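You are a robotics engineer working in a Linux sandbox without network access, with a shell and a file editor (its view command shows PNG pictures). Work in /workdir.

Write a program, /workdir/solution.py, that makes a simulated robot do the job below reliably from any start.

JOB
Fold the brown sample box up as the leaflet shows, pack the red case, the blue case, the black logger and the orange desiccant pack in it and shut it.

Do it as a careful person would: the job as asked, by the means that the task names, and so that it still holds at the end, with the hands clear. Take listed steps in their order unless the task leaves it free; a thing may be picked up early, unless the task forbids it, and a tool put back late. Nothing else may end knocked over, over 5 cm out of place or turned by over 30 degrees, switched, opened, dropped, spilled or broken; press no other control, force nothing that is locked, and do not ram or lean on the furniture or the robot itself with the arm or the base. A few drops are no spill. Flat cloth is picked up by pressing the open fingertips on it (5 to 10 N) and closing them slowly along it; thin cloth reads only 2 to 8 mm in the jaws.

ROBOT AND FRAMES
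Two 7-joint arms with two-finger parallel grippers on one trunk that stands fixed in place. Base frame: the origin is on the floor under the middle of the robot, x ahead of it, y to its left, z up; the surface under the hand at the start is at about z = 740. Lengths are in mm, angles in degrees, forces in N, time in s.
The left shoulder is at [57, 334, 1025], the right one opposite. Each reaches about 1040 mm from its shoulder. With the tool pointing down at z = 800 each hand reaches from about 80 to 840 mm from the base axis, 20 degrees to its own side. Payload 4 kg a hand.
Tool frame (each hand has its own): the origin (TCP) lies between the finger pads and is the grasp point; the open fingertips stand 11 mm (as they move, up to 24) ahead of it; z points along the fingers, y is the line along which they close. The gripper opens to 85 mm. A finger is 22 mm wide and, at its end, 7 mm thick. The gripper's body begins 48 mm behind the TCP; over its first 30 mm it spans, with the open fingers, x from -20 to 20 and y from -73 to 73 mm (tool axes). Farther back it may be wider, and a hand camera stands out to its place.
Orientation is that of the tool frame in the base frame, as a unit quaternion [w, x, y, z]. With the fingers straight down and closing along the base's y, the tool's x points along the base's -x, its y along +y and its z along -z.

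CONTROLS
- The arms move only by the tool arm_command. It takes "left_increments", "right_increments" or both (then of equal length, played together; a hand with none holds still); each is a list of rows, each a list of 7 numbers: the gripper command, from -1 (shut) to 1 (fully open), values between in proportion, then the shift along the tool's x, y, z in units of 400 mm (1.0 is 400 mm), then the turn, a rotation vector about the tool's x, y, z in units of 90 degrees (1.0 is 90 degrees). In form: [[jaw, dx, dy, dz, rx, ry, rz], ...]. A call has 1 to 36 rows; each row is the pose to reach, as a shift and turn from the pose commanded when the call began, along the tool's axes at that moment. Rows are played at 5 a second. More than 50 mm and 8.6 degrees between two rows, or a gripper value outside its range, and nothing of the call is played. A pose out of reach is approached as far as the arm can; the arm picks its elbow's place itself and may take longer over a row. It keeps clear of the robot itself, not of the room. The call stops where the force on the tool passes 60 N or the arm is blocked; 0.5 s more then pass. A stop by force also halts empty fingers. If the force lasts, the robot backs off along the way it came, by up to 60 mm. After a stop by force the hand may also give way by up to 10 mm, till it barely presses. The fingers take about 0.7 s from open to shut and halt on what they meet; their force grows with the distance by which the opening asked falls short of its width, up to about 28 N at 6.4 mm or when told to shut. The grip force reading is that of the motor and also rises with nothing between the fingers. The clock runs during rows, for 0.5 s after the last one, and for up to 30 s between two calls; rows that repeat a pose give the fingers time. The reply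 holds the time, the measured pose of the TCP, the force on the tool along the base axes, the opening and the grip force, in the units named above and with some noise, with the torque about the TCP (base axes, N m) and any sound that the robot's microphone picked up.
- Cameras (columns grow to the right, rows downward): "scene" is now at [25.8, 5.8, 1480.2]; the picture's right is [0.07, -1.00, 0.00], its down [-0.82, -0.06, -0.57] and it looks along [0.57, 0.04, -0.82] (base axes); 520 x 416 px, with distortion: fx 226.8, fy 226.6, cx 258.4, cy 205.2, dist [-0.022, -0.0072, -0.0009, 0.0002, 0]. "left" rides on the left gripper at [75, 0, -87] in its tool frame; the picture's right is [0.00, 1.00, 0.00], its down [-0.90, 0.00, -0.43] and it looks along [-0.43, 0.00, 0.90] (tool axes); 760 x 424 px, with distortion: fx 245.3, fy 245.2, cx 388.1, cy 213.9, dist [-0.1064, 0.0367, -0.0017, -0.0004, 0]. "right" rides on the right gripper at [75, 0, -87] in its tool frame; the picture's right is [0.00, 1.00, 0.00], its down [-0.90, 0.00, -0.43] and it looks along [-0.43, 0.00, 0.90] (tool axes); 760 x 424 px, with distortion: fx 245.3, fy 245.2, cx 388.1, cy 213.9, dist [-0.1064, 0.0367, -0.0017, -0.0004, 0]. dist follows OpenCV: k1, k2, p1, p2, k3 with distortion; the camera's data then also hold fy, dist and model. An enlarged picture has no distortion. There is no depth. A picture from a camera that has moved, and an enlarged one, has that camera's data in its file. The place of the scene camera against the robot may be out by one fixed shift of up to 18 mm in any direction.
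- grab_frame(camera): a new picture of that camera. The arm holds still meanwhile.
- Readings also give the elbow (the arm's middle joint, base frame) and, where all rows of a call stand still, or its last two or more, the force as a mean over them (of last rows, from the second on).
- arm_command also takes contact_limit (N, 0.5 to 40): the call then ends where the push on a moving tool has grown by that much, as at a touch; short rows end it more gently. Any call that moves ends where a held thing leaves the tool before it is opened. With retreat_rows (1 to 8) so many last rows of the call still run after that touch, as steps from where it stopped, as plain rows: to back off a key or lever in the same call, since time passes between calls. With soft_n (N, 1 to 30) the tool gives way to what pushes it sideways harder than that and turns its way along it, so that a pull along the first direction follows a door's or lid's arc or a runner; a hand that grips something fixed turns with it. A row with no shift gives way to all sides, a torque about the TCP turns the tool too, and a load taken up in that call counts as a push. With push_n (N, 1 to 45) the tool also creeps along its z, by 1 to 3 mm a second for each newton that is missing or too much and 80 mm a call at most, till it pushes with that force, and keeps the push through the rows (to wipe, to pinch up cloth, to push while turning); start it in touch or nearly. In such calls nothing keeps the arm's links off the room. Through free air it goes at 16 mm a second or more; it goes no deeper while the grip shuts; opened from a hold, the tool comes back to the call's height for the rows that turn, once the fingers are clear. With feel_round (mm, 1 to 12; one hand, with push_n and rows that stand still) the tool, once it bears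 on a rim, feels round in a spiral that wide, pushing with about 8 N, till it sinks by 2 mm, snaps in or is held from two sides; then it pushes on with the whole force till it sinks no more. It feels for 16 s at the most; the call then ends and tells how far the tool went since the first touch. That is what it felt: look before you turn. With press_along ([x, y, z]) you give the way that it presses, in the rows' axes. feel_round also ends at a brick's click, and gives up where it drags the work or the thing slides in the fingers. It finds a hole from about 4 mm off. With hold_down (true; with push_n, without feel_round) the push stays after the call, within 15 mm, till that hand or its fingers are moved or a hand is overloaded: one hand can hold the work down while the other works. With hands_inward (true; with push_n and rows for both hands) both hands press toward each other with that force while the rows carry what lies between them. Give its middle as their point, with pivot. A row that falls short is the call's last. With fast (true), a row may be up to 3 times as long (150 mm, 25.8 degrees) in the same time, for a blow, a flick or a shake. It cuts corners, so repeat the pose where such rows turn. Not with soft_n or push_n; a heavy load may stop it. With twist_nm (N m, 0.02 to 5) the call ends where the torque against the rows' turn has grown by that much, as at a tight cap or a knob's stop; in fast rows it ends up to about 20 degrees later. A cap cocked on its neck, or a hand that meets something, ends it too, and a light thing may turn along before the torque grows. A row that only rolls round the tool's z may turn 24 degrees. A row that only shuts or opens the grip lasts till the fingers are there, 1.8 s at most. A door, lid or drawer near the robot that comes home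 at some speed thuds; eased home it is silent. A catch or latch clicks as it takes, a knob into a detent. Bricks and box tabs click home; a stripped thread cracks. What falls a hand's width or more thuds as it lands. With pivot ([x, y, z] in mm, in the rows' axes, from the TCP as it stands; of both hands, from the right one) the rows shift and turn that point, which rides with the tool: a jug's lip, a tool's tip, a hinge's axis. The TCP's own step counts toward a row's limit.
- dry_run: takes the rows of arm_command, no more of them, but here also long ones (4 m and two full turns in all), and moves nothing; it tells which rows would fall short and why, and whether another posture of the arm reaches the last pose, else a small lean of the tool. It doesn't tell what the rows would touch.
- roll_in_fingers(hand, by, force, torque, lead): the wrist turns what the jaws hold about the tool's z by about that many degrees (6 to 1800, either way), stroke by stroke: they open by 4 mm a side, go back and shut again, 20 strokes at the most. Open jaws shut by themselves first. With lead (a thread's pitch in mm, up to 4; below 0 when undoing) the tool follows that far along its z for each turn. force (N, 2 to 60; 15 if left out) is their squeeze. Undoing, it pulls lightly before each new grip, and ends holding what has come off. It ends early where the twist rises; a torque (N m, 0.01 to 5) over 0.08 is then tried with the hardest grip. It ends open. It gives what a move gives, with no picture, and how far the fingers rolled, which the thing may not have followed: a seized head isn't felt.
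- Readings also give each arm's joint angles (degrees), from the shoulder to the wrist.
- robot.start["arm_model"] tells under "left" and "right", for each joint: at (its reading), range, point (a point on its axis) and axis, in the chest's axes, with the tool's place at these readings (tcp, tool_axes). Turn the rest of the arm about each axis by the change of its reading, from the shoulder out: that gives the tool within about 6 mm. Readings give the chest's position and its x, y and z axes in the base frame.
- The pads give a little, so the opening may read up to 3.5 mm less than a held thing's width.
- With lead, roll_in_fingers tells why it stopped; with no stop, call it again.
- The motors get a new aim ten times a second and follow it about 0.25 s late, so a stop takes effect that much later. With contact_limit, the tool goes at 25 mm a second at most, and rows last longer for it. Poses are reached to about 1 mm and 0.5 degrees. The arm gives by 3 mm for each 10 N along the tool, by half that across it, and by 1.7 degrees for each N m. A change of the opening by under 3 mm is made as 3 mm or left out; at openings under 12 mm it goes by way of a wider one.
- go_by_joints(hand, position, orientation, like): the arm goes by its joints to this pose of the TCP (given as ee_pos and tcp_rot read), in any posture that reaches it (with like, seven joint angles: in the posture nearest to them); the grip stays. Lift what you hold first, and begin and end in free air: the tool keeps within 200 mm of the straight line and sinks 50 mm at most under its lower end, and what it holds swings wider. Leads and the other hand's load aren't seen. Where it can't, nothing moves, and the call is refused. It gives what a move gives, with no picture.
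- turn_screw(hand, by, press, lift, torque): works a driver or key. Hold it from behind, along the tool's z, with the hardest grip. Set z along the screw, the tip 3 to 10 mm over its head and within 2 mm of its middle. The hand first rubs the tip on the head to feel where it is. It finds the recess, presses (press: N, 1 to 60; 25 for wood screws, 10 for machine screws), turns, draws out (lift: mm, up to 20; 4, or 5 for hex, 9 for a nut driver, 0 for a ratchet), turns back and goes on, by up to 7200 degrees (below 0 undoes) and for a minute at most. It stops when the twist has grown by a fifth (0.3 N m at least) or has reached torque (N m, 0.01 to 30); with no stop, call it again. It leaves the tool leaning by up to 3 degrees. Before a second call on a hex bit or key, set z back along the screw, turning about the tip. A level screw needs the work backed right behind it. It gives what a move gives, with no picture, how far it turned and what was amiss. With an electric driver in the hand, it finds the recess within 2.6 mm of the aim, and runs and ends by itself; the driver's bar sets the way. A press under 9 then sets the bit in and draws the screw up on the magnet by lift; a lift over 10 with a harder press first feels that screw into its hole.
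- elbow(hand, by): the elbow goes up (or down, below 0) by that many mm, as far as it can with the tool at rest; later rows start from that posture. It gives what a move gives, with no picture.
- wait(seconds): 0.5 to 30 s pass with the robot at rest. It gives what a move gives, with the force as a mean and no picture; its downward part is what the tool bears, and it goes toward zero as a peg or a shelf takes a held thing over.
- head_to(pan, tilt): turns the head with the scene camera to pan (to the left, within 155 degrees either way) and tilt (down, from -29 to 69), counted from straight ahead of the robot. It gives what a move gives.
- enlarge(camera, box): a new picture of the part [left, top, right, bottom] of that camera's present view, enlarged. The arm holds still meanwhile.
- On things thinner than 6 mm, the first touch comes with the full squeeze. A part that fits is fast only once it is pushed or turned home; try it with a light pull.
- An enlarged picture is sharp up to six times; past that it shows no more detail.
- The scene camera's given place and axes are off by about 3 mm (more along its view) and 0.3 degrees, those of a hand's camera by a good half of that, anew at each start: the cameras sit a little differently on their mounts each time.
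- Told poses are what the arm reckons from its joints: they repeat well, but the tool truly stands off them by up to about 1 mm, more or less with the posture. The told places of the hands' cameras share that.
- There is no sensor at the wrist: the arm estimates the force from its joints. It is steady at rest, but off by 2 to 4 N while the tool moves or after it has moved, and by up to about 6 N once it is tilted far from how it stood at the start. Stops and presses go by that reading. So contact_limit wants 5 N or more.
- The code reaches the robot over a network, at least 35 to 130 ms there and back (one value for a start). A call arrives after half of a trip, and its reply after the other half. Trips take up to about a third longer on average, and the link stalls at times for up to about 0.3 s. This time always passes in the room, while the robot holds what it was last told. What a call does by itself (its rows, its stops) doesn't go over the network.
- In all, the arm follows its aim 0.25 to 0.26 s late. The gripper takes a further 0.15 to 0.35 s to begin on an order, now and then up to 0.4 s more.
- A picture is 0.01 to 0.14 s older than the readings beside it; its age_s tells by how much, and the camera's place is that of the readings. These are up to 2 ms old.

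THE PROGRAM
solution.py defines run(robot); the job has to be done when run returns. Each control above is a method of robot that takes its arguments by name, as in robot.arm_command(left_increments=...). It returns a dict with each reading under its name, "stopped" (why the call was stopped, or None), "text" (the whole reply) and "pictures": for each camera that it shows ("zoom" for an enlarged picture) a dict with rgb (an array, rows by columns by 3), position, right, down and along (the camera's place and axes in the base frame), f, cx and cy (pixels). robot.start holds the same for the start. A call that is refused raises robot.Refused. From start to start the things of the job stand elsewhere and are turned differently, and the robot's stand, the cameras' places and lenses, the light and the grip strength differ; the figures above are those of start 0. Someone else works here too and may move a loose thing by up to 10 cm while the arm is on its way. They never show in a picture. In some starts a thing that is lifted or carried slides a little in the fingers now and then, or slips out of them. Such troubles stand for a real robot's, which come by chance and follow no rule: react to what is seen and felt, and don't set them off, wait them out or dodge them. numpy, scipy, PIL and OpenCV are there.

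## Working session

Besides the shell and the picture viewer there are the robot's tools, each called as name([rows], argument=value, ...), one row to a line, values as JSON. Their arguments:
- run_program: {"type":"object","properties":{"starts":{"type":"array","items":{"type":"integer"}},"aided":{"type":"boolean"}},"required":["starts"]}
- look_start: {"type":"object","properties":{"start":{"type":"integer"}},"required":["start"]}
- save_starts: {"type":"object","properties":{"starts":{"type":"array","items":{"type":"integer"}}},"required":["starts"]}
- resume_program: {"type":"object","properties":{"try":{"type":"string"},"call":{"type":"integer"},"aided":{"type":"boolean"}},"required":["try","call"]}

Start 0 reads:
clock: 0.0
left_ee_pos: [470.7, 271.8, 1039.3]
left_tcp_rot: [0.0, -0.001, 1.0, 0.0]
left_wrist_force: [0.0, 0.0, 0.0]
left_torque: [0.0, 0.0, 0.0]
left_opening: 85.1
left_grip_force: 0.0
left_joint angles: [-33.9, 27.6, -64.5, 88.3, 25.1, 80.1, 147.5]
left_elbow: [211.7, 442.9, 1399.9]
right_ee_pos: [443.7, -120.5, 1047.8]
right_tcp_rot: [-0.001, 0.0, 1.0, 0.0]
right_wrist_force: [0.0, 0.0, 0.0]
right_torque: [0.0, 0.0, 0.0]
right_opening: 85.1
right_grip_force: 0.1
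right_joint angles: [4.9, 21.6, -34.5, 83.4, 12.2, 78.8, 140.1]
right_elbow: [211.0, -324.0, 1417.1]
chest position: [-0.1, -0.1, 1024.8]
chest axes: [[1.0, 0.0, 0.0], [0.0, 1.0, 0.0], [0.0, 0.0, 1.0]]
head pan, tilt: [4.0, 55.3]
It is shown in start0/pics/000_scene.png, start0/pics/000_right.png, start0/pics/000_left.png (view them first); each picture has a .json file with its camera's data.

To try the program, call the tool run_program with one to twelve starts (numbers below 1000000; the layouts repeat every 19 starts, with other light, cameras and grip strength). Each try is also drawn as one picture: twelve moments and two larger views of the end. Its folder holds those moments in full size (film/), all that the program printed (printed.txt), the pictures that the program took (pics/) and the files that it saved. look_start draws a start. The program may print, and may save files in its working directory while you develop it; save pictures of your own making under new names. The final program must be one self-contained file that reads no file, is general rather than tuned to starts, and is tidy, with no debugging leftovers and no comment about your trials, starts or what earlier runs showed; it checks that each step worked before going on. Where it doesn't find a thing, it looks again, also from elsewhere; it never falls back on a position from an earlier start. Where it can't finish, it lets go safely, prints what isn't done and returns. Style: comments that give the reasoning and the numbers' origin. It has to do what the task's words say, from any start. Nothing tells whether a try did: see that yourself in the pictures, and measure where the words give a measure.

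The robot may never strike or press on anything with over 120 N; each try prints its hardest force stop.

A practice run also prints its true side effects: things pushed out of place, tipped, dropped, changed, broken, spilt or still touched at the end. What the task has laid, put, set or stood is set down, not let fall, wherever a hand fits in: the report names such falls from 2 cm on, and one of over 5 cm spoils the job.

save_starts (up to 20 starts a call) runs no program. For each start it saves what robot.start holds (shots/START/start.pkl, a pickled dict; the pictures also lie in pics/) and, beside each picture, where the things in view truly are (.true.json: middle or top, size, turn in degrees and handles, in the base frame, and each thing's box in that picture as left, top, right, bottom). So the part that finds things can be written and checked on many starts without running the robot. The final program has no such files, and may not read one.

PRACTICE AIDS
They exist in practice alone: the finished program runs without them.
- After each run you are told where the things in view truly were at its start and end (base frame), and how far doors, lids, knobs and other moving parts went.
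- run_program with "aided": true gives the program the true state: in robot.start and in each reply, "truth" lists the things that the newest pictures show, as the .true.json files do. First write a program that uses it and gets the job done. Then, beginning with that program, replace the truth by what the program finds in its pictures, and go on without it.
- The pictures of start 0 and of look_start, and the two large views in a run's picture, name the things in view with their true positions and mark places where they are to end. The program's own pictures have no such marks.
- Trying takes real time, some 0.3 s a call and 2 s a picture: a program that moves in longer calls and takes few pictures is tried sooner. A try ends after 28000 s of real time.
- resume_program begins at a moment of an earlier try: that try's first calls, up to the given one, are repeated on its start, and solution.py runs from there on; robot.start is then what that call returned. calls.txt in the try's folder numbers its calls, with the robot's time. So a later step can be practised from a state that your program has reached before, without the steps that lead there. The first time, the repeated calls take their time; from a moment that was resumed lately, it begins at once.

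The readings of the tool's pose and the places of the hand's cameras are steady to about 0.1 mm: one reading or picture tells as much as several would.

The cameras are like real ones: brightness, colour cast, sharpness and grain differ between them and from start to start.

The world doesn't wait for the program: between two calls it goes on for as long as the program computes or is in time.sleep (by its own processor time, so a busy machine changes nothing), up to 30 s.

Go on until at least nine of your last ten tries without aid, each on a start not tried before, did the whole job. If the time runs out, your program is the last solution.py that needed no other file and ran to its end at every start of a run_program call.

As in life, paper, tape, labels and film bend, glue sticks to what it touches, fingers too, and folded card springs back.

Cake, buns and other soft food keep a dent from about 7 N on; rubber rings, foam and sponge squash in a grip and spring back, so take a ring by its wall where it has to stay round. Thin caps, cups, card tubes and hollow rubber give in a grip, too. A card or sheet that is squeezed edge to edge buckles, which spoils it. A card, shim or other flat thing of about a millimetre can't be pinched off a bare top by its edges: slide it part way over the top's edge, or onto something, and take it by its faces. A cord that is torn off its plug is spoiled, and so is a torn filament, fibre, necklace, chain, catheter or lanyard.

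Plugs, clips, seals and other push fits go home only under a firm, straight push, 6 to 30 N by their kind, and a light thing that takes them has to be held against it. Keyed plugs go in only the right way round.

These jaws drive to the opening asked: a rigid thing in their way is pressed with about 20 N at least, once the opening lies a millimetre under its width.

```bash
cd /workdir; ls -laR . | head -60; cat start0/pics/*.json; nproc; free -g; python3 -c "import cv2, numpy, scipy; print(cv2.__version__, numpy.__version__, scipy.__version__)"
```

```text
.:
total 16
drwxr-xr-x  4 agent agent 4096 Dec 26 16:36 .
drwxr-xr-x 22 root  root  4096 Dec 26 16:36 ..
drwxr-xr-x  2 agent agent 4096 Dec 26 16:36 pics
drwxr-xr-x  3 agent agent 4096 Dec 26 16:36 start0

./pics:
total 8
drwxr-xr-x 2 agent agent 4096 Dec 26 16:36 .
drwxr-xr-x 4 agent agent 4096 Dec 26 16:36 ..

./start0:
total 12
drwxr-xr-x 3 agent agent 4096 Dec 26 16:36 .
drwxr-xr-x 4 agent agent 4096 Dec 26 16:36 ..
drwxr-xr-x 2 agent agent 4096 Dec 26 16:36 pics

./start0/pics:
total 1252
drwxr-xr-x 2 agent agent   4096 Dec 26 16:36 .
drwxr-xr-x 3 agent agent   4096 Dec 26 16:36 ..
-rw-r--r-- 1 agent agent    273 Jan  1  1970 000_left.json
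-rw-r--r-- 1 agent agent 420337 Jan  1  1970 000_left.png
-rw-r--r-- 1 agent agent    276 Jan  1  1970 000_right.json
-rw-r--r-- 1 agent agent 470893 Jan  1  1970 000_right.png
-rw-r--r-- 1 agent agent    272 Jan  1  1970 000_scene.json
-rw-r--r-- 1 agent agent 365253 Jan  1  1970 000_scene.png
{"position": [395.5, 270.7, 1126.5], "right": [-0.0012, 1.0, -0.0008], "down": [0.903, 0.0014, 0.4295], "along": [0.4295, -0.0002, -0.903], "f": 245.3, "cx": 388.1, "cy": 213.9, "fy": 245.2, "dist": [-0.1064, 0.0367, -0.0017, -0.0004, 0], "model": "radial", "age_s": 0.026}{"position": [367.6, -120.0, 1133.8], "right": [-0.0003, 1.0, -0.0011], "down": [0.9035, 0.0008, 0.4286], "along": [0.4286, -0.0009, -0.9035], "f": 245.3, "cx": 388.1, "cy": 213.9, "fy": 245.2, "dist": [-0.1064, 0.0367, -0.0017, -0.0004, 0], "model": "radial", "age_s": 0.041}{"position": [25.8, 5.8, 1480.2], "right": [0.0706, -0.9975, 0.0], "down": [-0.8203, -0.0581, -0.5689], "along": [0.5675, 0.0402, -0.8224], "f": 226.8, "cx": 258.4, "cy": 205.2, "fy": 226.6, "dist": [-0.022, -0.0072, -0.0009, 0.0002, 0], "model": "radial", "age_s": 0.023}2
               total        used        free      shared  buff/cache   available
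Mem:               3           0           3           0           0           3
Swap:              0           0           0
4.12.0 2.3.5 1.16.1
```

View /workdir/start0/pics/000_scene.png

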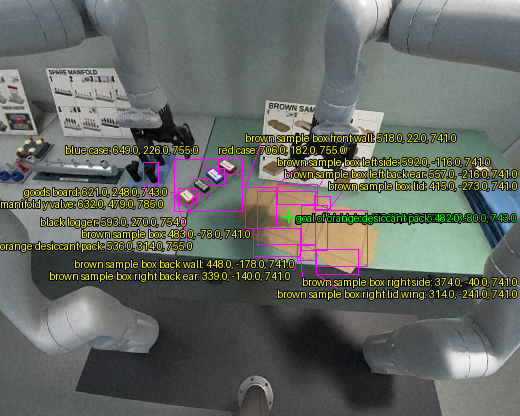

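View /workdir/start0/pics/000_right.png

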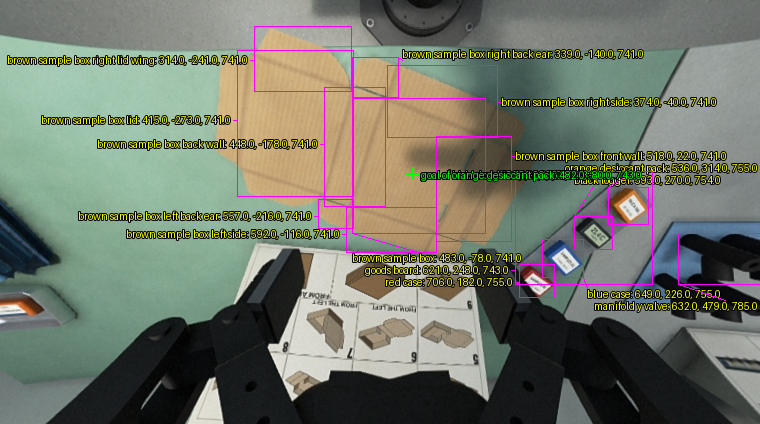

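View /workdir/start0/pics/000_left.png

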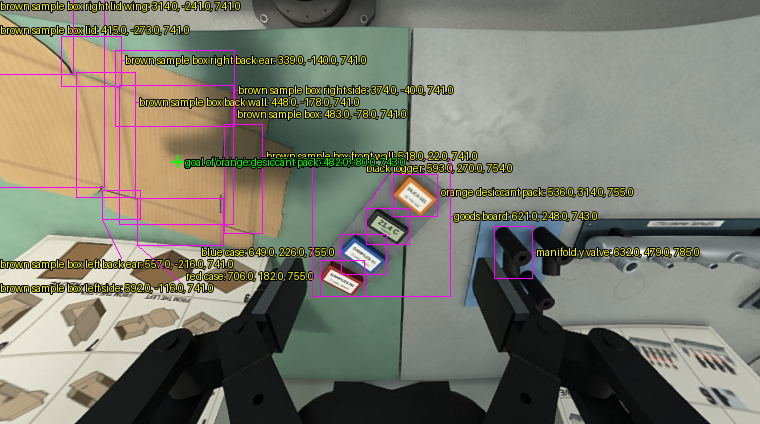

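save_starts(starts=[0,1,2,3,4,5,6,7,8,9,10,11,12,13,14,15,16,17,18])

```text
shots/0: start.pkl, pics/000_scene.true.json, pics/000_right.true.json, pics/000_left.true.json
shots/1: start.pkl, pics/000_scene.true.json, pics/000_right.true.json, pics/000_left.true.json
shots/2: start.pkl, pics/000_scene.true.json, pics/000_right.true.json, pics/000_left.true.json
shots/3: start.pkl, pics/000_scene.true.json, pics/000_right.true.json, pics/000_left.true.json
shots/4: start.pkl, pics/000_scene.true.json, pics/000_right.true.json, pics/000_left.true.json
shots/5: start.pkl, pics/000_scene.true.json, pics/000_right.true.json, pics/000_left.true.json
shots/6: start.pkl, pics/000_scene.true.json, pics/000_right.true.json, pics/000_left.true.json
shots/7: start.pkl, pics/000_scene.true.json, pics/000_right.true.json, pics/000_left.true.json
shots/8: start.pkl, pics/000_scene.true.json, pics/000_right.true.json, pics/000_left.true.json
shots/9: start.pkl, pics/000_scene.true.json, pics/000_right.true.json, pics/000_left.true.json
shots/10: start.pkl, pics/000_scene.true.json, pics/000_right.true.json, pics/000_left.true.json
shots/11: start.pkl, pics/000_scene.true.json, pics/000_right.true.json, pics/000_left.true.json
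shots/12: start.pkl, pics/000_scene.true.json, pics/000_right.true.json, pics/000_left.true.json
shots/13: start.pkl, pics/000_scene.true.json, pics/000_right.true.json, pics/000_left.true.json
shots/14: start.pkl, pics/000_scene.true.json, pics/000_right.true.json, pics/000_left.true.json
shots/15: start.pkl, pics/000_scene.true.json, pics/000_right.true.json, pics/000_left.true.json
shots/16: start.pkl, pics/000_scene.true.json, pics/000_right.true.json, pics/000_left.true.json
shots/17: start.pkl, pics/000_scene.true.json, pics/000_right.true.json, pics/000_left.true.json
shots/18: start.pkl, pics/000_scene.true.json, pics/000_right.true.json, pics/000_left.true.json
```

```bash
cd /workdir; ls shots/0 shots/0/pics; python3 -c "
import json
for c in ['scene','right','left']:
    d=json.load(open(f'shots/0/pics/000_{c}.true.json'))
    print(c, type(d))
    for x in (d if isinstance(d,list) else d.items()): print(x)
"
python3 -c "
import pickle
d=pickle.load(open('shots/0/start.pkl','rb'))
for k,v in d.items():
    if k=='pictures':
        for c,p in v.items(): print(c,{a:(b if a!='rgb' else b.shape) for a,b in p.items()})
    else: print(k,repr(v))
"
```

```text
shots/0:
pics
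start.pkl

shots/0/pics:
000_left.json
000_left.png
000_left.true.json
000_right.json
000_right.png
000_right.true.json
000_scene.json
000_scene.png
000_scene.true.json
scene <class 'dict'>
('time_s', 0.0)
('things', [{'name': 'brown sample box', 'centre': [483.0, -78.0, 741.0], 'size': [183.0, 163.0, 3.0], 'yaw': 161.0, 'tilt': 0, 'foot_top_z': [740.0, 743.0], 'box': [257, 191, 315, 244]}, {'name': 'red case', 'centre': [706.0, 182.0, 755.0], 'size': [74.0, 42.0, 19.0], 'yaw': 55.0, 'tilt': 0, 'foot_top_z': [746.0, 765.0], 'box': [218, 159, 237, 174]}, {'name': 'brown sample box inside', 'top': [482.0, -80.0, 743.0], 'size': [156.0, 126.0], 'yaw': 161.0}, {'name': 'blue case', 'centre': [649.0, 226.0, 755.0], 'size': [74.0, 42.0, 19.0], 'yaw': 48.0, 'tilt': 0, 'foot_top_z': [746.0, 765.0], 'box': [205, 168, 224, 185]}, {'name': 'black logger', 'centre': [593.0, 270.0, 754.0], 'size': [68.0, 34.0, 17.0], 'yaw': 54.0, 'tilt': 0, 'foot_top_z': [746.0, 763.0], 'box': [193, 179, 211, 194]}, {'name': 'orange desiccant pack', 'centre': [536.0, 314.0, 755.0], 'size': [60.0, 40.0, 18.0], 'yaw': 50.0, 'tilt': 0, 'foot_top_z': [746.0, 764.0], 'box': [178, 188, 196, 204]}, {'name': 'brown sample box back wall', 'centre': [448.0, -178.0, 741.0], 'moves': 'turns', 'axis': [-0.94, 0.33, 0.0], 'pivot': [456.0, -155.0, 741.0], 'now': -0.0, 'shut_open': [90.0, 0.0], 'box': [301, 205, 327, 250]}, {'name': 'brown sample box right back ear', 'centre': [339.0, -140.0, 741.0], 'handles': [[336.0, -160.0, 741.0]], 'moves': 'turns', 'axis': [-0.94, 0.33, 0.0], 'pivot': [347.0, -114.0, 741.0], 'now': 0.0, 'shut_open': [90.0, 0.0], 'box': [297, 245, 315, 260]}, {'name': 'brown sample box right side', 'centre': [374.0, -40.0, 741.0], 'moves': 'turns', 'axis': [0.33, 0.94, 0.0], 'pivot': [396.0, -48.0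, 741.0], 'now': 0.0, 'shut_open': [90.0, 0.0], 'box': [253, 228, 300, 256]}, {'name': 'goods board', 'centre': [621.0, 248.0, 743.0], 'size': [104.0, 284.0, 6.0], 'yaw': 52.0, 'tilt': 0, 'foot_top_z': [740.0, 746.0], 'box': [174, 159, 242, 211]}, {'name': 'brown sample box left back ear', 'centre': [557.0, -216.0, 741.0], 'handles': [[541.0, -232.0, 741.0]], 'moves': 'turns', 'axis': [-0.94, 0.33, 0.0], 'pivot': [567.0, -190.0, 741.0], 'now': 0.0, 'shut_open': [90.0, 0.0], 'box': [314, 196, 330, 209]}, {'name': 'brown sample box left side', 'centre': [592.0, -116.0, 741.0], 'moves': 'turns', 'axis': [-0.33, -0.94, 0.0], 'pivot': [569.0, -108.0, 741.0], 'now': 0.0, 'shut_open': [90.0, 0.0], 'box': [277, 184, 317, 204]}, {'name': 'brown sample box lid', 'centre': [415.0, -273.0, 741.0], 'moves': 'turns', 'axis': [-0.94, 0.33, 0.0], 'pivot': [440.0, -201.0, 741.0], 'now': 0.0, 'shut_open': [90.0, 0.0], 'box': [315, 210, 367, 266]}, {'name': 'brown sample box front wall', 'centre': [518.0, 22.0, 741.0], 'moves': 'turns', 'axis': [0.94, -0.33, 0.0], 'pivot': [510.0, -1.0, 741.0], 'now': -0.0, 'shut_open': [90.0, 0.0], 'box': [245, 187, 276, 228]}, {'name': 'brown sample box right lid wing', 'centre': [314.0, -241.0, 741.0], 'handles': [[298.0, -247.0, 741.0]], 'moves': 'turns', 'axis': [0.33, 0.94, 0.0], 'pivot': [333.0, -244.0, 741.0], 'now': 0.0, 'shut_open': [90.0, 0.0], 'box': [316, 249, 358, 274]}, {'name': 'manifold y valve', 'centre': [632.0, 479.0, 785.0], 'size': [30.0, 68.0, 78.0], 'yaw': 90.0, 'tilt': 0, 'foot_top_z': [746.0, 824.0], 'box': [143, 162, 158, 184]}])
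right <class 'dict'>
('time_s', 0.0)
('things', [{'name': 'brown sample box', 'centre': [483.0, -78.0, 741.0], 'size': [183.0, 163.0, 3.0], 'yaw': 161.0, 'tilt': 0, 'foot_top_z': [740.0, 743.0], 'box': [352, 98, 485, 233]}, {'name': 'red case', 'centre': [706.0, 182.0, 755.0], 'size': [74.0, 42.0, 19.0], 'yaw': 55.0, 'tilt': 0, 'foot_top_z': [746.0, 765.0], 'box': [519, 264, 554, 297]}, {'name': 'brown sample box inside', 'top': [482.0, -80.0, 743.0], 'size': [156.0, 126.0], 'yaw': 161.0}, {'name': 'blue case', 'centre': [649.0, 226.0, 755.0], 'size': [74.0, 42.0, 19.0], 'yaw': 48.0, 'tilt': 0, 'foot_top_z': [746.0, 765.0], 'box': [542, 239, 583, 277]}, {'name': 'black logger', 'centre': [593.0, 270.0, 754.0], 'size': [68.0, 34.0, 17.0], 'yaw': 54.0, 'tilt': 0, 'foot_top_z': [746.0, 763.0], 'box': [574, 216, 612, 249]}, {'name': 'orange desiccant pack', 'centre': [536.0, 314.0, 755.0], 'size': [60.0, 40.0, 18.0], 'yaw': 50.0, 'tilt': 0, 'foot_top_z': [746.0, 764.0], 'box': [608, 187, 648, 224]}, {'name': 'brown sample box back wall', 'centre': [448.0, -178.0, 741.0], 'moves': 'turns', 'axis': [-0.94, 0.33, 0.0], 'pivot': [456.0, -155.0, 741.0], 'now': -0.0, 'shut_open': [90.0, 0.0], 'box': [324, 87, 385, 206]}, {'name': 'brown sample box right back ear', 'centre': [339.0, -140.0, 741.0], 'handles': [[336.0, -160.0, 741.0]], 'moves': 'turns', 'axis': [-0.94, 0.33, 0.0], 'pivot': [347.0, -114.0, 741.0], 'now': 0.0, 'shut_open': [90.0, 0.0], 'box': [352, 57, 398, 97]}, {'name': 'brown sample box right side', 'centre': [374.0, -40.0, 741.0], 'moves': 'turns', 'axis': [0.33, 0.94, 0.0], 'pivot': [396.0, -48.0, 741.0], 'now': 0.0, 'shut_open': [90.0, 0.0], 'box': [387, 65, 497, 137]}, {'name': 'goods board', 'centre': [621.0, 248.0, 743.0], 'size': [104.0, 284.0, 6.0], 'yaw':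 52.0, 'tilt': 0, 'foot_top_z': [740.0, 746.0], 'box': [515, 171, 652, 284]}, {'name': 'brown sample box left back ear', 'centre': [557.0, -216.0, 741.0], 'handles': [[541.0, -232.0, 741.0]], 'moves': 'turns', 'axis': [-0.94, 0.33, 0.0], 'pivot': [567.0, -190.0, 741.0], 'now': 0.0, 'shut_open': [90.0, 0.0], 'box': [318, 199, 353, 228]}, {'name': 'brown sample box left side', 'centre': [592.0, -116.0, 741.0], 'moves': 'turns', 'axis': [-0.33, -0.94, 0.0], 'pivot': [569.0, -108.0, 741.0], 'now': 0.0, 'shut_open': [90.0, 0.0], 'box': [346, 207, 436, 252]}, {'name': 'brown sample box lid', 'centre': [415.0, -273.0, 741.0], 'moves': 'turns', 'axis': [-0.94, 0.33, 0.0], 'pivot': [440.0, -201.0, 741.0], 'now': 0.0, 'shut_open': [90.0, 0.0], 'box': [237, 50, 353, 196]}, {'name': 'brown sample box front wall', 'centre': [518.0, 22.0, 741.0], 'moves': 'turns', 'axis': [0.94, -0.33, 0.0], 'pivot': [510.0, -1.0, 741.0], 'now': -0.0, 'shut_open': [90.0, 0.0], 'box': [436, 136, 511, 241]}, {'name': 'brown sample box right lid wing', 'centre': [314.0, -241.0, 741.0], 'handles': [[298.0, -247.0, 741.0]], 'moves': 'turns', 'axis': [0.33, 0.94, 0.0], 'pivot': [333.0, -244.0, 741.0], 'now': 0.0, 'shut_open': [90.0, 0.0], 'box': [254, 26, 351, 91]}, {'name': 'manifold y valve', 'centre': [632.0, 479.0, 785.0], 'size': [30.0, 68.0, 78.0], 'yaw': 90.0, 'tilt': 0, 'foot_top_z': [746.0, 824.0], 'box': [678, 233, 772, 284]}])
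left <class 'dict'>
('time_s', 0.0)
('things', [{'name': 'brown sample box', 'centre': [483.0, -78.0, 741.0], 'size': [183.0, 163.0, 3.0], 'yaw': 161.0, 'tilt': 0, 'foot_top_z': [740.0, 743.0], 'box': [119, 85, 233, 224]}, {'name': 'red case', 'centre': [706.0, 182.0, 755.0], 'size': [74.0, 42.0, 19.0], 'yaw': 55.0, 'tilt': 0, 'foot_top_z': [746.0, 765.0], 'box': [320, 260, 364, 296]}, {'name': 'brown sample box inside', 'top': [482.0, -80.0, 743.0], 'size': [156.0, 126.0], 'yaw': 161.0}, {'name': 'blue case', 'centre': [649.0, 226.0, 755.0], 'size': [74.0, 42.0, 19.0], 'yaw': 48.0, 'tilt': 0, 'foot_top_z': [746.0, 765.0], 'box': [341, 234, 386, 274]}, {'name': 'black logger', 'centre': [593.0, 270.0, 754.0], 'size': [68.0, 34.0, 17.0], 'yaw': 54.0, 'tilt': 0, 'foot_top_z': [746.0, 763.0], 'box': [366, 208, 409, 244]}, {'name': 'orange desiccant pack', 'centre': [536.0, 314.0, 755.0], 'size': [60.0, 40.0, 18.0], 'yaw': 50.0, 'tilt': 0, 'foot_top_z': [746.0, 764.0], 'box': [393, 174, 437, 216]}, {'name': 'brown sample box back wall', 'centre': [448.0, -178.0, 741.0], 'moves': 'turns', 'axis': [-0.94, 0.33, 0.0], 'pivot': [456.0, -155.0, 741.0], 'now': -0.0, 'shut_open': [90.0, 0.0], 'box': [76, 72, 135, 197]}, {'name': 'brown sample box right back ear', 'centre': [339.0, -140.0, 741.0], 'handles': [[336.0, -160.0, 741.0]], 'moves': 'turns', 'axis': [-0.94, 0.33, 0.0], 'pivot': [347.0, -114.0, 741.0], 'now': 0.0, 'shut_open': [90.0, 0.0], 'box': [61, 36, 121, 86]}, {'name': 'brown sample box right side', 'centre': [374.0, -40.0, 741.0], 'moves': 'turns', 'axis': [0.33, 0.94, 0.0], 'pivot': [396.0, -48.0, 741.0], 'now': 0.0, 'shut_open': [90.0, 0.0], 'box': [115, 50, 234, 126]}, {'name': 'goods board', 'centre': [621.0, 248.0, 743.0], 'size': [104.0, 284.0, 6.0], 'yaw': 52.0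, 'tilt': 0, 'foot_top_z': [740.0, 746.0], 'box': [312, 159, 450, 296]}, {'name': 'brown sample box left back ear', 'centre': [557.0, -216.0, 741.0], 'handles': [[541.0, -232.0, 741.0]], 'moves': 'turns', 'axis': [-0.94, 0.33, 0.0], 'pivot': [567.0, -190.0, 741.0], 'now': 0.0, 'shut_open': [90.0, 0.0], 'box': [102, 190, 140, 219]}, {'name': 'brown sample box left side', 'centre': [592.0, -116.0, 741.0], 'moves': 'turns', 'axis': [-0.33, -0.94, 0.0], 'pivot': [569.0, -108.0, 741.0], 'now': 0.0, 'shut_open': [90.0, 0.0], 'box': [137, 198, 223, 245]}, {'name': 'brown sample box lid', 'centre': [415.0, -273.0, 741.0], 'moves': 'turns', 'axis': [-0.94, 0.33, 0.0], 'pivot': [440.0, -201.0, 741.0], 'now': 0.0, 'shut_open': [90.0, 0.0], 'box': [-178, -20, 104, 187]}, {'name': 'brown sample box front wall', 'centre': [518.0, 22.0, 741.0], 'moves': 'turns', 'axis': [0.94, -0.33, 0.0], 'pivot': [510.0, -1.0, 741.0], 'now': -0.0, 'shut_open': [90.0, 0.0], 'box': [224, 124, 262, 233]}, {'name': 'brown sample box right lid wing', 'centre': [314.0, -241.0, 741.0], 'handles': [[298.0, -247.0, 741.0]], 'moves': 'turns', 'axis': [0.33, 0.94, 0.0], 'pivot': [333.0, -244.0, 741.0], 'now': 0.0, 'shut_open': [90.0, 0.0], 'box': [-182, -63, 73, 74]}, {'name': 'manifold y valve', 'centre': [632.0, 479.0, 785.0], 'size': [30.0, 68.0, 78.0], 'yaw': 90.0, 'tilt': 0, 'foot_top_z': [746.0, 824.0], 'box': [494, 226, 532, 278]}])
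stopped None
text 'clock: 0.0\nleft_ee_pos: [470.7, 271.8, 1039.3]\nleft_tcp_rot: [0.0, -0.001, 1.0, 0.0]\nleft_wrist_force: [0.0, 0.0, 0.0]\nleft_torque: [0.0, 0.0, 0.0]\nleft_opening: 85.1\nleft_grip_force: 0.0\nleft_joint angles: [-33.9, 27.6, -64.5, 88.3, 25.1, 80.1, 147.5]\nleft_elbow: [211.7, 442.9, 1399.9]\nright_ee_pos: [443.7, -120.5, 1047.8]\nright_tcp_rot: [-0.001, 0.0, 1.0, 0.0]\nright_wrist_force: [0.0, 0.0, 0.0]\nright_torque: [0.0, 0.0, 0.0]\nright_opening: 85.1\nright_grip_force: 0.1\nright_joint angles: [4.9, 21.6, -34.5, 83.4, 12.2, 78.8, 140.1]\nright_elbow: [211.0, -324.0, 1417.1]\nchest position: [-0.1, -0.1, 1024.8]\nchest axes: [[1.0, 0.0, 0.0], [0.0, 1.0, 0.0], [0.0, 0.0, 1.0]]\nhead pan, tilt: [4.0, 55.3]'
clock 0.0
left_ee_pos [470.7, 271.8, 1039.3]
left_tcp_rot [0.0, -0.001, 1.0, 0.0]
left_wrist_force [0.0, 0.0, 0.0]
left_torque [0.0, 0.0, 0.0]
left_opening 85.1
left_grip_force 0.0
left_joint angles [-33.9, 27.6, -64.5, 88.3, 25.1, 80.1, 147.5]
left_elbow [211.7, 442.9, 1399.9]
right_ee_pos [443.7, -120.5, 1047.8]
right_tcp_rot [-0.001, 0.0, 1.0, 0.0]
right_wrist_force [0.0, 0.0, 0.0]
right_torque [0.0, 0.0, 0.0]
right_opening 85.1
right_grip_force 0.1
right_joint angles [4.9, 21.6, -34.5, 83.4, 12.2, 78.8, 140.1]
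right_elbow [211.0, -324.0, 1417.1]
chest position [-0.1, -0.1, 1024.8]
chest axes [[1.0, 0.0, 0.0], [0.0, 1.0, 0.0], [0.0, 0.0, 1.0]]
head pan, tilt [4.0, 55.3]
scene {'position': array([  25.8,    5.8, 1480.2]), 'right': array([ 0.0706, -0.9975,  0.    ]), 'down': array([-0.8203, -0.0581, -0.5689]), 'along': array([ 0.5675,  0.0402, -0.8224]), 'f': 226.8, 'cx': 258.4, 'cy': 205.2, 'fy': 226.6, 'dist': array([-0.022 , -0.0072, -0.0009,  0.0002,  0.    ]), 'model': 'radial', 'age_s': 0.023, 'rgb': (416, 520, 3)}
right {'position': array([ 367.6, -120. , 1133.8]), 'right': array([-3.0e-04,  1.0e+00, -1.1e-03]), 'down': array([9.035e-01, 8.000e-04, 4.286e-01]), 'along': array([ 4.286e-01, -9.000e-04, -9.035e-01]), 'f': 245.3, 'cx': 388.1, 'cy': 213.9, 'fy': 245.2, 'dist': array([-0.1064,  0.0367, -0.0017, -0.0004,  0.    ]), 'model': 'radial', 'age_s': 0.041, 'rgb': (424, 760, 3)}
left {'position': array([ 395.5,  270.7, 1126.5]), 'right': array([-1.2e-03,  1.0e+00, -8.0e-04]), 'down': array([0.903 , 0.0014, 0.4295]), 'along': array([ 4.295e-01, -2.000e-04, -9.030e-01]), 'f': 245.3, 'cx': 388.1, 'cy': 213.9, 'fy': 245.2, 'dist': array([-0.1064,  0.0367, -0.0017, -0.0004,  0.    ]), 'model': 'radial', 'age_s': 0.026, 'rgb': (424, 760, 3)}
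arm_model {'left': {'at': [-33.9, 27.56, -64.52, 88.29, 25.11, 80.07, 147.49], 'range': [[-175.0, 175.0], [-126.0, 126.0], [-175.0, 175.0], [2.0, 145.0], [-175.0, 175.0], [-117.0, 117.0], [-175.0, 175.0]], 'point': [[60.0, 330.0, -128.4], [57.0, 334.5, 0.0], [134.2, 394.1, 186.5], [212.3, 443.2, 375.7], [382.9, 327.9, 342.4], [470.8, 271.8, 324.1], [470.8, 271.7, 156.6]], 'axis': [[0.0, 0.0, -1.0], [-0.5578, 0.83, 0.0], [0.3841, 0.2581, 0.8865], [0.4242, 0.8034, -0.4177], [0.8312, -0.5286, -0.1725], [0.5367, 0.8438, 0.0003], [0.0001, 0.0003, -1.0]], 'slides': [False, False, False, False, False, False, False], 'tcp': [470.8, 271.7, 14.6], 'tool_axes': [[-1.0, -0.001, -0.0001], [-0.001, 1.0, 0.0003], [0.0001, 0.0003, -1.0]]}, 'right': {'at': [4.91, 21.58, -34.49, 83.43, 12.25, 78.83, 140.11], 'range': [[-175.0, 175.0], [-126.0, 126.0], [-175.0, 175.0], [2.0, 145.0], [-175.0, 175.0], [-117.0, 117.0], [-175.0, 175.0]], 'point': [[60.0, -330.0, -128.4], [60.5, -335.4, 0.0], [138.1, -335.1, 195.6], [211.4, -323.5, 392.6], [364.4, -187.4, 353.3], [444.0, -120.6, 332.7], [443.7, -120.5, 165.2]], 'axis': [[0.0, 0.0, 1.0], [-0.0857, 0.9963, 0.0], [-0.3664, -0.0315, -0.9299], [-0.5952, 0.7761, 0.2083], [-0.7524, -0.6293, 0.1948], [-0.6416, 0.7671, 0.0002], [0.0009, 0.0005, 1.0]], 'slides': [False, False, False, False, False, False, False], 'tcp': [443.6, -120.6, 23.2], 'tool_axes': [[-1.0, -0.0002, 0.0009], [-0.0002, 1.0, -0.0005], [-0.0009, -0.0005, -1.0]]}}
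```

```bash
cd /workdir; cat > tab.py <<'E'
import json,pickle
for s in range(19):
    T={}
    for c in ['scene','right','left']:
        for t in json.load(open(f'shots/{s}/pics/000_{c}.true.json'))['things']: T[t['name']]=t
    d=pickle.load(open(f'shots/{s}/start.pkl','rb'))
    print(s,'L',d['left_ee_pos'],'R',d['right_ee_pos'],d['head pan, tilt'],d['chest position'])
    for n,t in T.items():
        if 'moves' not in t: print('    ',n,t.get('centre',t.get('top')),t['size'],t['yaw'])
    print('     parts',[n[17:] for n,t in T.items() if 'moves' in t])
E
python3 tab.py
```

```text
0 L [470.7, 271.8, 1039.3] R [443.7, -120.5, 1047.8] [4.0, 55.3] [-0.1, -0.1, 1024.8]
     brown sample box [483.0, -78.0, 741.0] [183.0, 163.0, 3.0] 161.0
     red case [706.0, 182.0, 755.0] [74.0, 42.0, 19.0] 55.0
     brown sample box inside [482.0, -80.0, 743.0] [156.0, 126.0] 161.0
     blue case [649.0, 226.0, 755.0] [74.0, 42.0, 19.0] 48.0
     black logger [593.0, 270.0, 754.0] [68.0, 34.0, 17.0] 54.0
     orange desiccant pack [536.0, 314.0, 755.0] [60.0, 40.0, 18.0] 50.0
     goods board [621.0, 248.0, 743.0] [104.0, 284.0, 6.0] 52.0
     manifold y valve [632.0, 479.0, 785.0] [30.0, 68.0, 78.0] 90.0
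     parts ['back wall', 'right back ear', 'right side', 'left back ear', 'left side', 'lid', 'front wall', 'right lid wing']
1 L [461.3, 287.8, 1041.2] R [533.3, -107.2, 986.7] [-1.8, 62.5] [0.1, -0.1, 1024.9]
     brown sample box [504.0, -158.0, 741.0] [183.0, 163.0, 3.0] -179.0
     red case [476.0, 166.0, 755.0] [74.0, 42.0, 19.0] -88.0
     brown sample box inside [504.0, -159.0, 743.0] [156.0, 126.0] -179.0
     blue case [548.0, 165.0, 755.0] [74.0, 42.0, 19.0] -95.0
     black logger [620.0, 164.0, 754.0] [68.0, 34.0, 17.0] -89.0
     orange desiccant pack [692.0, 163.0, 755.0] [60.0, 40.0, 18.0] -93.0
     leaflet [776.0, -190.0, 873.0] [420.0, 193.0, 265.0] -101.0
     parts ['front wall', 'wall top', 'left side', 'left front ear', 'inner wall', 'right side', 'right front ear', 'back wall', 'left back ear']
2 L [482.6, 247.9, 991.8] R [519.1, -161.8, 990.3] [-20.6, 63.7] [0.1, 0.0, 1024.7]
     brown sample box [461.0, -154.0, 741.0] [183.0, 163.0, 3.0] 148.0
     red case [422.0, 135.0, 755.0] [74.0, 42.0, 19.0] -79.0
     brown sample box inside [460.0, -156.0, 743.0] [156.0, 126.0] 148.0
     blue case [494.0, 145.0, 755.0] [74.0, 42.0, 19.0] -86.0
     black logger [565.0, 155.0, 754.0] [68.0, 34.0, 17.0] -80.0
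     orange desiccant pack [636.0, 165.0, 755.0] [60.0, 40.0, 18.0] -84.0
     goods board [529.0, 150.0, 743.0] [104.0, 284.0, 6.0] -82.0
     manifold y valve [582.0, 429.0, 785.0] [30.0, 68.0, 78.0] 90.0
     parts ['left side', 'front wall', 'left front ear', 'wall top', 'back wall', 'left back ear', 'inner wall', 'right side']
3 L [418.4, 192.0, 1080.5] R [431.0, -158.7, 1075.9] [-3.4, 58.3] [-0.1, -0.1, 1024.9]
     brown sample box [432.0, -142.0, 741.0] [183.0, 163.0, 3.0] -156.0
     red case [633.0, 176.0, 755.0] [74.0, 42.0, 19.0] 100.0
     brown sample box inside [433.0, -144.0, 743.0] [156.0, 126.0] -156.0
     blue case [562.0, 167.0, 755.0] [74.0, 42.0, 19.0] 93.0
     black logger [490.0, 157.0, 754.0] [68.0, 34.0, 17.0] 99.0
     orange desiccant pack [419.0, 148.0, 755.0] [60.0, 40.0, 18.0] 95.0
     goods board [526.0, 162.0, 743.0] [104.0, 284.0, 6.0] 97.0
     parts ['back wall', 'right side', 'front wall', 'left side', 'right back ear', 'wall top', 'left back ear', 'right front ear', 'left front ear']
4 L [542.8, 314.5, 1000.4] R [501.6, -207.7, 1011.2] [-10.9, 64.0] [0.0, -0.2, 1024.7]
     brown sample box [470.0, -160.0, 741.0] [183.0, 163.0, 3.0] -156.0
     red case [733.0, 135.0, 755.0] [74.0, 42.0, 19.0] 82.0
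     brown sample box inside [470.0, -162.0, 743.0] [156.0, 126.0] -156.0
     blue case [662.0, 148.0, 755.0] [74.0, 42.0, 19.0] 75.0
     black logger [592.0, 162.0, 754.0] [68.0, 34.0, 17.0] 81.0
     orange desiccant pack [521.0, 176.0, 755.0] [60.0, 40.0, 18.0] 77.0
     manifold y valve [732.0, 429.0, 785.0] [30.0, 68.0, 78.0] 90.0
     goods board [627.0, 155.0, 743.0] [104.0, 284.0, 6.0] 79.0
     parts ['back wall', 'left back ear', 'left side', 'right back ear', 'right side', 'lid']
5 L [519.8, 350.7, 1003.9] R [521.2, -153.8, 977.9] [0.3, 43.7] [-0.2, 0.1, 1024.7]
     brown sample box [533.0, -80.0, 741.0] [183.0, 163.0, 3.0] 157.0
     red case [508.0, 195.0, 755.0] [74.0, 42.0, 19.0] -79.0
     brown sample box inside [532.0, -81.0, 743.0] [156.0, 126.0] 157.0
     blue case [579.0, 205.0, 755.0] [74.0, 42.0, 19.0] -86.0
     black logger [650.0, 215.0, 754.0] [68.0, 34.0, 17.0] -80.0
     orange desiccant pack [721.0, 226.0, 755.0] [60.0, 40.0, 18.0] -84.0
     manifold y valve [682.0, 479.0, 785.0] [30.0, 68.0, 78.0] 90.0
     parts ['back wall', 'left back ear', 'left side', 'lid', 'right back ear', 'right side', 'left lid wing', 'front wall', 'right lid wing']
6 L [451.3, 88.3, 1075.2] R [463.5, -283.7, 1038.8] [-15.5, 64.7] [-0.0, -0.0, 1024.7]
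     brown sample box [362.0, -241.0, 741.0] [183.0, 163.0, 3.0] -164.0
     red case [687.0, 35.0, 755.0] [74.0, 42.0, 19.0] 85.0
     brown sample box inside [363.0, -243.0, 743.0] [156.0, 126.0] -164.0
     blue case [616.0, 44.0, 755.0] [74.0, 42.0, 19.0] 78.0
     black logger [544.0, 54.0, 754.0] [68.0, 34.0, 17.0] 84.0
     orange desiccant pack [473.0, 63.0, 755.0] [60.0, 40.0, 18.0] 80.0
     leaflet [655.0, -294.0, 873.0] [420.0, 193.0, 265.0] -89.0
     goods board [580.0, 49.0, 743.0] [104.0, 284.0, 6.0] 82.0
     parts ['left back ear', 'left side', 'back wall', 'left lid wing', 'lid', 'left front ear', 'front wall', 'right back ear']
7 L [512.5, 181.2, 987.0] R [559.1, -281.9, 972.8] [-20.5, 53.5] [-0.1, 0.0, 1024.8]
     brown sample box [495.0, -130.0, 741.0] [183.0, 163.0, 3.0] 167.0
     red case [574.0, 129.0, 755.0] [74.0, 42.0, 19.0] -86.0
     brown sample box inside [494.0, -132.0, 743.0] [156.0, 126.0] 167.0
     blue case [646.0, 130.0, 755.0] [74.0, 42.0, 19.0] -93.0
     black logger [718.0, 132.0, 754.0] [68.0, 34.0, 17.0] -87.0
     orange desiccant pack [790.0, 134.0, 755.0] [60.0, 40.0, 18.0] -91.0
     leaflet [763.0, -198.0, 873.0] [420.0, 193.0, 265.0] -90.0
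     goods board [682.0, 131.0, 743.0] [104.0, 284.0, 6.0] -89.0
     parts ['left back ear', 'left lid wing', 'back wall', 'lid', 'left side', 'inner wall', 'lid flap', 'wall top']
8 L [475.1, 264.5, 1022.6] R [504.2, -204.4, 1027.4] [-13.8, 47.4] [0.0, -0.1, 1024.9]
     brown sample box [491.0, -186.0, 741.0] [183.0, 163.0, 3.0] -177.0
     red case [558.0, 140.0, 755.0] [74.0, 42.0, 19.0] -67.0
     brown sample box inside [491.0, -188.0, 743.0] [156.0, 126.0] -177.0
     blue case [626.0, 164.0, 755.0] [74.0, 42.0, 19.0] -74.0
     black logger [693.0, 189.0, 754.0] [68.0, 34.0, 17.0] -68.0
     orange desiccant pack [761.0, 213.0, 755.0] [60.0, 40.0, 18.0] -72.0
     manifold y valve [632.0, 429.0, 785.0] [30.0, 68.0, 78.0] 90.0
     parts ['back wall', 'left side', 'front wall', 'right side', 'left back ear', 'wall top', 'right back ear', 'left front ear', 'right front ear']
9 L [489.4, 235.6, 1001.5] R [467.0, -278.1, 1078.4] [-6.3, 47.1] [0.0, -0.1, 1024.8]
     brown sample box [458.0, -215.0, 741.0] [183.0, 163.0, 3.0] 169.0
     red case [601.0, 157.0, 755.0] [74.0, 42.0, 19.0] -106.0
     brown sample box inside [458.0, -217.0, 743.0] [156.0, 126.0] 169.0
     blue case [669.0, 133.0, 755.0] [74.0, 42.0, 19.0] -113.0
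     black logger [737.0, 109.0, 754.0] [68.0, 34.0, 17.0] -107.0
     orange desiccant pack [805.0, 85.0, 755.0] [60.0, 40.0, 18.0] -111.0
     manifold y valve [732.0, 379.0, 785.0] [30.0, 68.0, 78.0] 90.0
     goods board [703.0, 121.0, 743.0] [104.0, 284.0, 6.0] -109.0
     parts ['back wall', 'left back ear', 'left side', 'right back ear', 'lid', 'right side']
10 L [463.4, 284.6, 1070.5] R [508.8, -190.2, 1042.9] [8.9, 58.9] [0.0, 0.1, 1024.8]
     brown sample box [445.0, -183.0, 741.0] [183.0, 163.0, 3.0] 149.0
     red case [432.0, 126.0, 755.0] [74.0, 42.0, 19.0] -74.0
     brown sample box inside [445.0, -184.0, 743.0] [156.0, 126.0] 149.0
     blue case [502.0, 143.0, 755.0] [74.0, 42.0, 19.0] -81.0
     black logger [572.0, 159.0, 754.0] [68.0, 34.0, 17.0] -75.0
     orange desiccant pack [642.0, 176.0, 755.0] [60.0, 40.0, 18.0] -79.0
     leaflet [739.0, -205.0, 873.0] [420.0, 193.0, 265.0] -88.0
     manifold y valve [582.0, 429.0, 785.0] [30.0, 68.0, 78.0] 90.0
     parts ['left side', 'front wall', 'left front ear', 'wall top', 'left back ear', 'back wall', 'inner wall', 'right side']
11 L [506.5, 197.2, 1050.2] R [512.3, -181.2, 1026.1] [0.6, 58.0] [0.1, 0.1, 1025.0]
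     brown sample box [402.0, -173.0, 741.0] [183.0, 163.0, 3.0] 157.0
     red case [420.0, 85.0, 755.0] [74.0, 42.0, 19.0] -64.0
     brown sample box inside [401.0, -174.0, 743.0] [156.0, 126.0] 157.0
     blue case [486.0, 114.0, 755.0] [74.0, 42.0, 19.0] -71.0
     black logger [552.0, 142.0, 754.0] [68.0, 34.0, 17.0] -65.0
     orange desiccant pack [618.0, 171.0, 755.0] [60.0, 40.0, 18.0] -69.0
     goods board [519.0, 128.0, 743.0] [104.0, 284.0, 6.0] -67.0
     leaflet [754.0, -249.0, 873.0] [420.0, 193.0, 265.0] -92.0
     manifold y valve [582.0, 379.0, 785.0] [30.0, 68.0, 78.0] 90.0
     parts ['left side', 'left front ear', 'front wall', 'left back ear', 'wall top', 'inner wall', 'back wall']
12 L [472.5, 268.2, 999.5] R [438.8, -138.0, 1043.6] [-3.9, 67.4] [-0.1, 0.1, 1024.9]
     brown sample box [501.0, -159.0, 741.0] [183.0, 163.0, 3.0] 163.0
     red case [340.0, 157.0, 755.0] [74.0, 42.0, 19.0] -63.0
     brown sample box inside [500.0, -160.0, 743.0] [156.0, 126.0] 163.0
     blue case [406.0, 186.0, 755.0] [74.0, 42.0, 19.0] -70.0
     black logger [472.0, 215.0, 754.0] [68.0, 34.0, 17.0] -64.0
     orange desiccant pack [538.0, 243.0, 755.0] [60.0, 40.0, 18.0] -68.0
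     goods board [439.0, 200.0, 743.0] [104.0, 284.0, 6.0] -66.0
     manifold y valve [682.0, 429.0, 785.0] [30.0, 68.0, 78.0] 90.0
     parts ['right side', 'right front ear', 'right back ear', 'front wall', 'back wall', 'wall top']
13 L [516.4, 170.7, 978.8] R [540.0, -318.6, 1004.3] [-20.1, 52.1] [-0.2, 0.1, 1024.7]
     brown sample box [459.0, -264.0, 741.0] [183.0, 163.0, 3.0] 164.0
     red case [383.0, 114.0, 755.0] [74.0, 42.0, 19.0] -98.0
     brown sample box inside [459.0, -265.0, 743.0] [156.0, 126.0] 164.0
     blue case [454.0, 100.0, 755.0] [74.0, 42.0, 19.0] -105.0
     black logger [524.0, 86.0, 754.0] [68.0, 34.0, 17.0] -99.0
     orange desiccant pack [595.0, 73.0, 755.0] [60.0, 40.0, 18.0] -103.0
     goods board [489.0, 93.0, 743.0] [104.0, 284.0, 6.0] -101.0
     manifold y valve [582.0, 401.0, 785.0] [30.0, 68.0, 78.0] 90.0
     leaflet [725.0, -254.0, 873.0] [420.0, 193.0, 265.0] -95.0
     parts ['left side', 'left back ear', 'back wall', 'left front ear', 'front wall']
14 L [487.3, 241.6, 1041.5] R [513.2, -178.8, 1045.9] [-3.0, 58.9] [-0.0, 0.1, 1024.6]
     brown sample box [461.0, -169.0, 741.0] [183.0, 163.0, 3.0] 179.0
     red case [357.0, 148.0, 755.0] [74.0, 42.0, 19.0] -78.0
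     brown sample box inside [461.0, -171.0, 743.0] [156.0, 126.0] 179.0
     blue case [428.0, 159.0, 755.0] [74.0, 42.0, 19.0] -85.0
     black logger [499.0, 170.0, 754.0] [68.0, 34.0, 17.0] -79.0
     orange desiccant pack [571.0, 180.0, 755.0] [60.0, 40.0, 18.0] -83.0
     leaflet [721.0, -207.0, 873.0] [420.0, 193.0, 265.0] -87.0
     goods board [464.0, 164.0, 743.0] [104.0, 284.0, 6.0] -81.0
     manifold y valve [582.0, 429.0, 785.0] [30.0, 68.0, 78.0] 90.0
     parts ['left side', 'back wall', 'left back ear', 'front wall', 'left front ear', 'wall top', 'right side']
15 L [522.8, 148.3, 1010.3] R [508.6, -191.7, 994.4] [-16.2, 61.4] [-0.3, 0.3, 1024.9]
     brown sample box [358.0, -205.0, 741.0] [183.0, 163.0, 3.0] 172.0
     red case [588.0, 73.0, 755.0] [74.0, 42.0, 19.0] 97.0
     brown sample box inside [358.0, -206.0, 743.0] [156.0, 126.0] 172.0
     blue case [516.0, 68.0, 755.0] [74.0, 42.0, 19.0] 90.0
     black logger [445.0, 63.0, 754.0] [68.0, 34.0, 17.0] 96.0
     orange desiccant pack [373.0, 59.0, 755.0] [60.0, 40.0, 18.0] 92.0
     leaflet [656.0, -283.0, 873.0] [420.0, 193.0, 265.0] -104.0
     goods board [480.0, 66.0, 743.0] [104.0, 284.0, 6.0] 94.0
     manifold y valve [632.0, 329.0, 785.0] [30.0, 68.0, 78.0] 90.0
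     parts ['left side', 'left front ear', 'left back ear', 'front wall', 'wall top', 'inner wall']
16 L [489.0, 237.0, 1029.8] R [478.1, -258.6, 993.9] [2.8, 50.5] [-0.1, 0.1, 1024.8]
     brown sample box [501.0, -171.0, 741.0] [183.0, 163.0, 3.0] 179.0
     red case [456.0, 88.0, 755.0] [74.0, 42.0, 19.0] -88.0
     brown sample box inside [501.0, -173.0, 743.0] [156.0, 126.0] 179.0
     blue case [528.0, 87.0, 755.0] [74.0, 42.0, 19.0] -95.0
     black logger [600.0, 86.0, 754.0] [68.0, 34.0, 17.0] -89.0
     orange desiccant pack [672.0, 84.0, 755.0] [60.0, 40.0, 18.0] -93.0
     manifold y valve [632.0, 379.0, 785.0] [30.0, 68.0, 78.0] 90.0
     parts ['back wall', 'right back ear', 'lid', 'right side', 'left back ear', 'right lid wing', 'left side', 'left lid wing', 'front wall']
17 L [524.0, 367.9, 1021.1] R [441.3, -129.0, 1050.4] [2.4, 62.2] [-0.0, -0.1, 1024.8]
     brown sample box [381.0, -164.0, 741.0] [183.0, 163.0, 3.0] -169.0
     red case [271.0, 187.0, 755.0] [74.0, 42.0, 19.0] -80.0
     brown sample box inside [381.0, -166.0, 743.0] [156.0, 126.0] -169.0
     blue case [342.0, 195.0, 755.0] [74.0, 42.0, 19.0] -87.0
     black logger [414.0, 203.0, 754.0] [68.0, 34.0, 17.0] -81.0
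     orange desiccant pack [485.0, 212.0, 755.0] [60.0, 40.0, 18.0] -85.0
     manifold y valve [632.0, 501.0, 785.0] [30.0, 68.0, 78.0] 90.0
     valve board [585.0, 465.0, 751.0] [160.0, 220.0, 22.0] -90.0
     leaflet [669.0, -165.0, 873.0] [420.0, 193.0, 265.0] -86.0
     parts ['left side', 'left front ear', 'front wall', 'wall top']
18 L [490.6, 233.0, 1001.3] R [505.2, -199.5, 997.9] [1.3, 53.9] [0.1, -0.1, 1024.7]
     brown sample box [479.0, -130.0, 741.0] [183.0, 163.0, 3.0] 176.0
     red case [416.0, 157.0, 755.0] [74.0, 42.0, 19.0] -92.0
     brown sample box inside [479.0, -132.0, 743.0] [156.0, 126.0] 176.0
     blue case [487.0, 151.0, 755.0] [74.0, 42.0, 19.0] -99.0
     black logger [559.0, 144.0, 754.0] [68.0, 34.0, 17.0] -93.0
     orange desiccant pack [631.0, 138.0, 755.0] [60.0, 40.0, 18.0] -97.0
     goods board [523.0, 148.0, 743.0] [104.0, 284.0, 6.0] -95.0
     manifold y valve [582.0, 429.0, 785.0] [30.0, 68.0, 78.0] 90.0
     parts ['back wall', 'left back ear', 'left side', 'lid', 'right back ear', 'left lid wing', 'right side', 'front wall']
```

```bash
cd /workdir; mkdir -p v; python3 -c "
import cv2,numpy as np
ims=[cv2.imread(f'shots/{s}/pics/000_scene.png')[60:330] for s in range(19)]
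ims.append(ims[0]*0)
cv2.imwrite('v/a.png',np.vstack([np.hstack(ims[i:i+3]) for i in range(0,9,3)]))
cv2.imwrite('v/b.png',np.vstack([np.hstack(ims[i:i+3]) for i in range(9,18,3)]))
"
```

```text
(no output)
```

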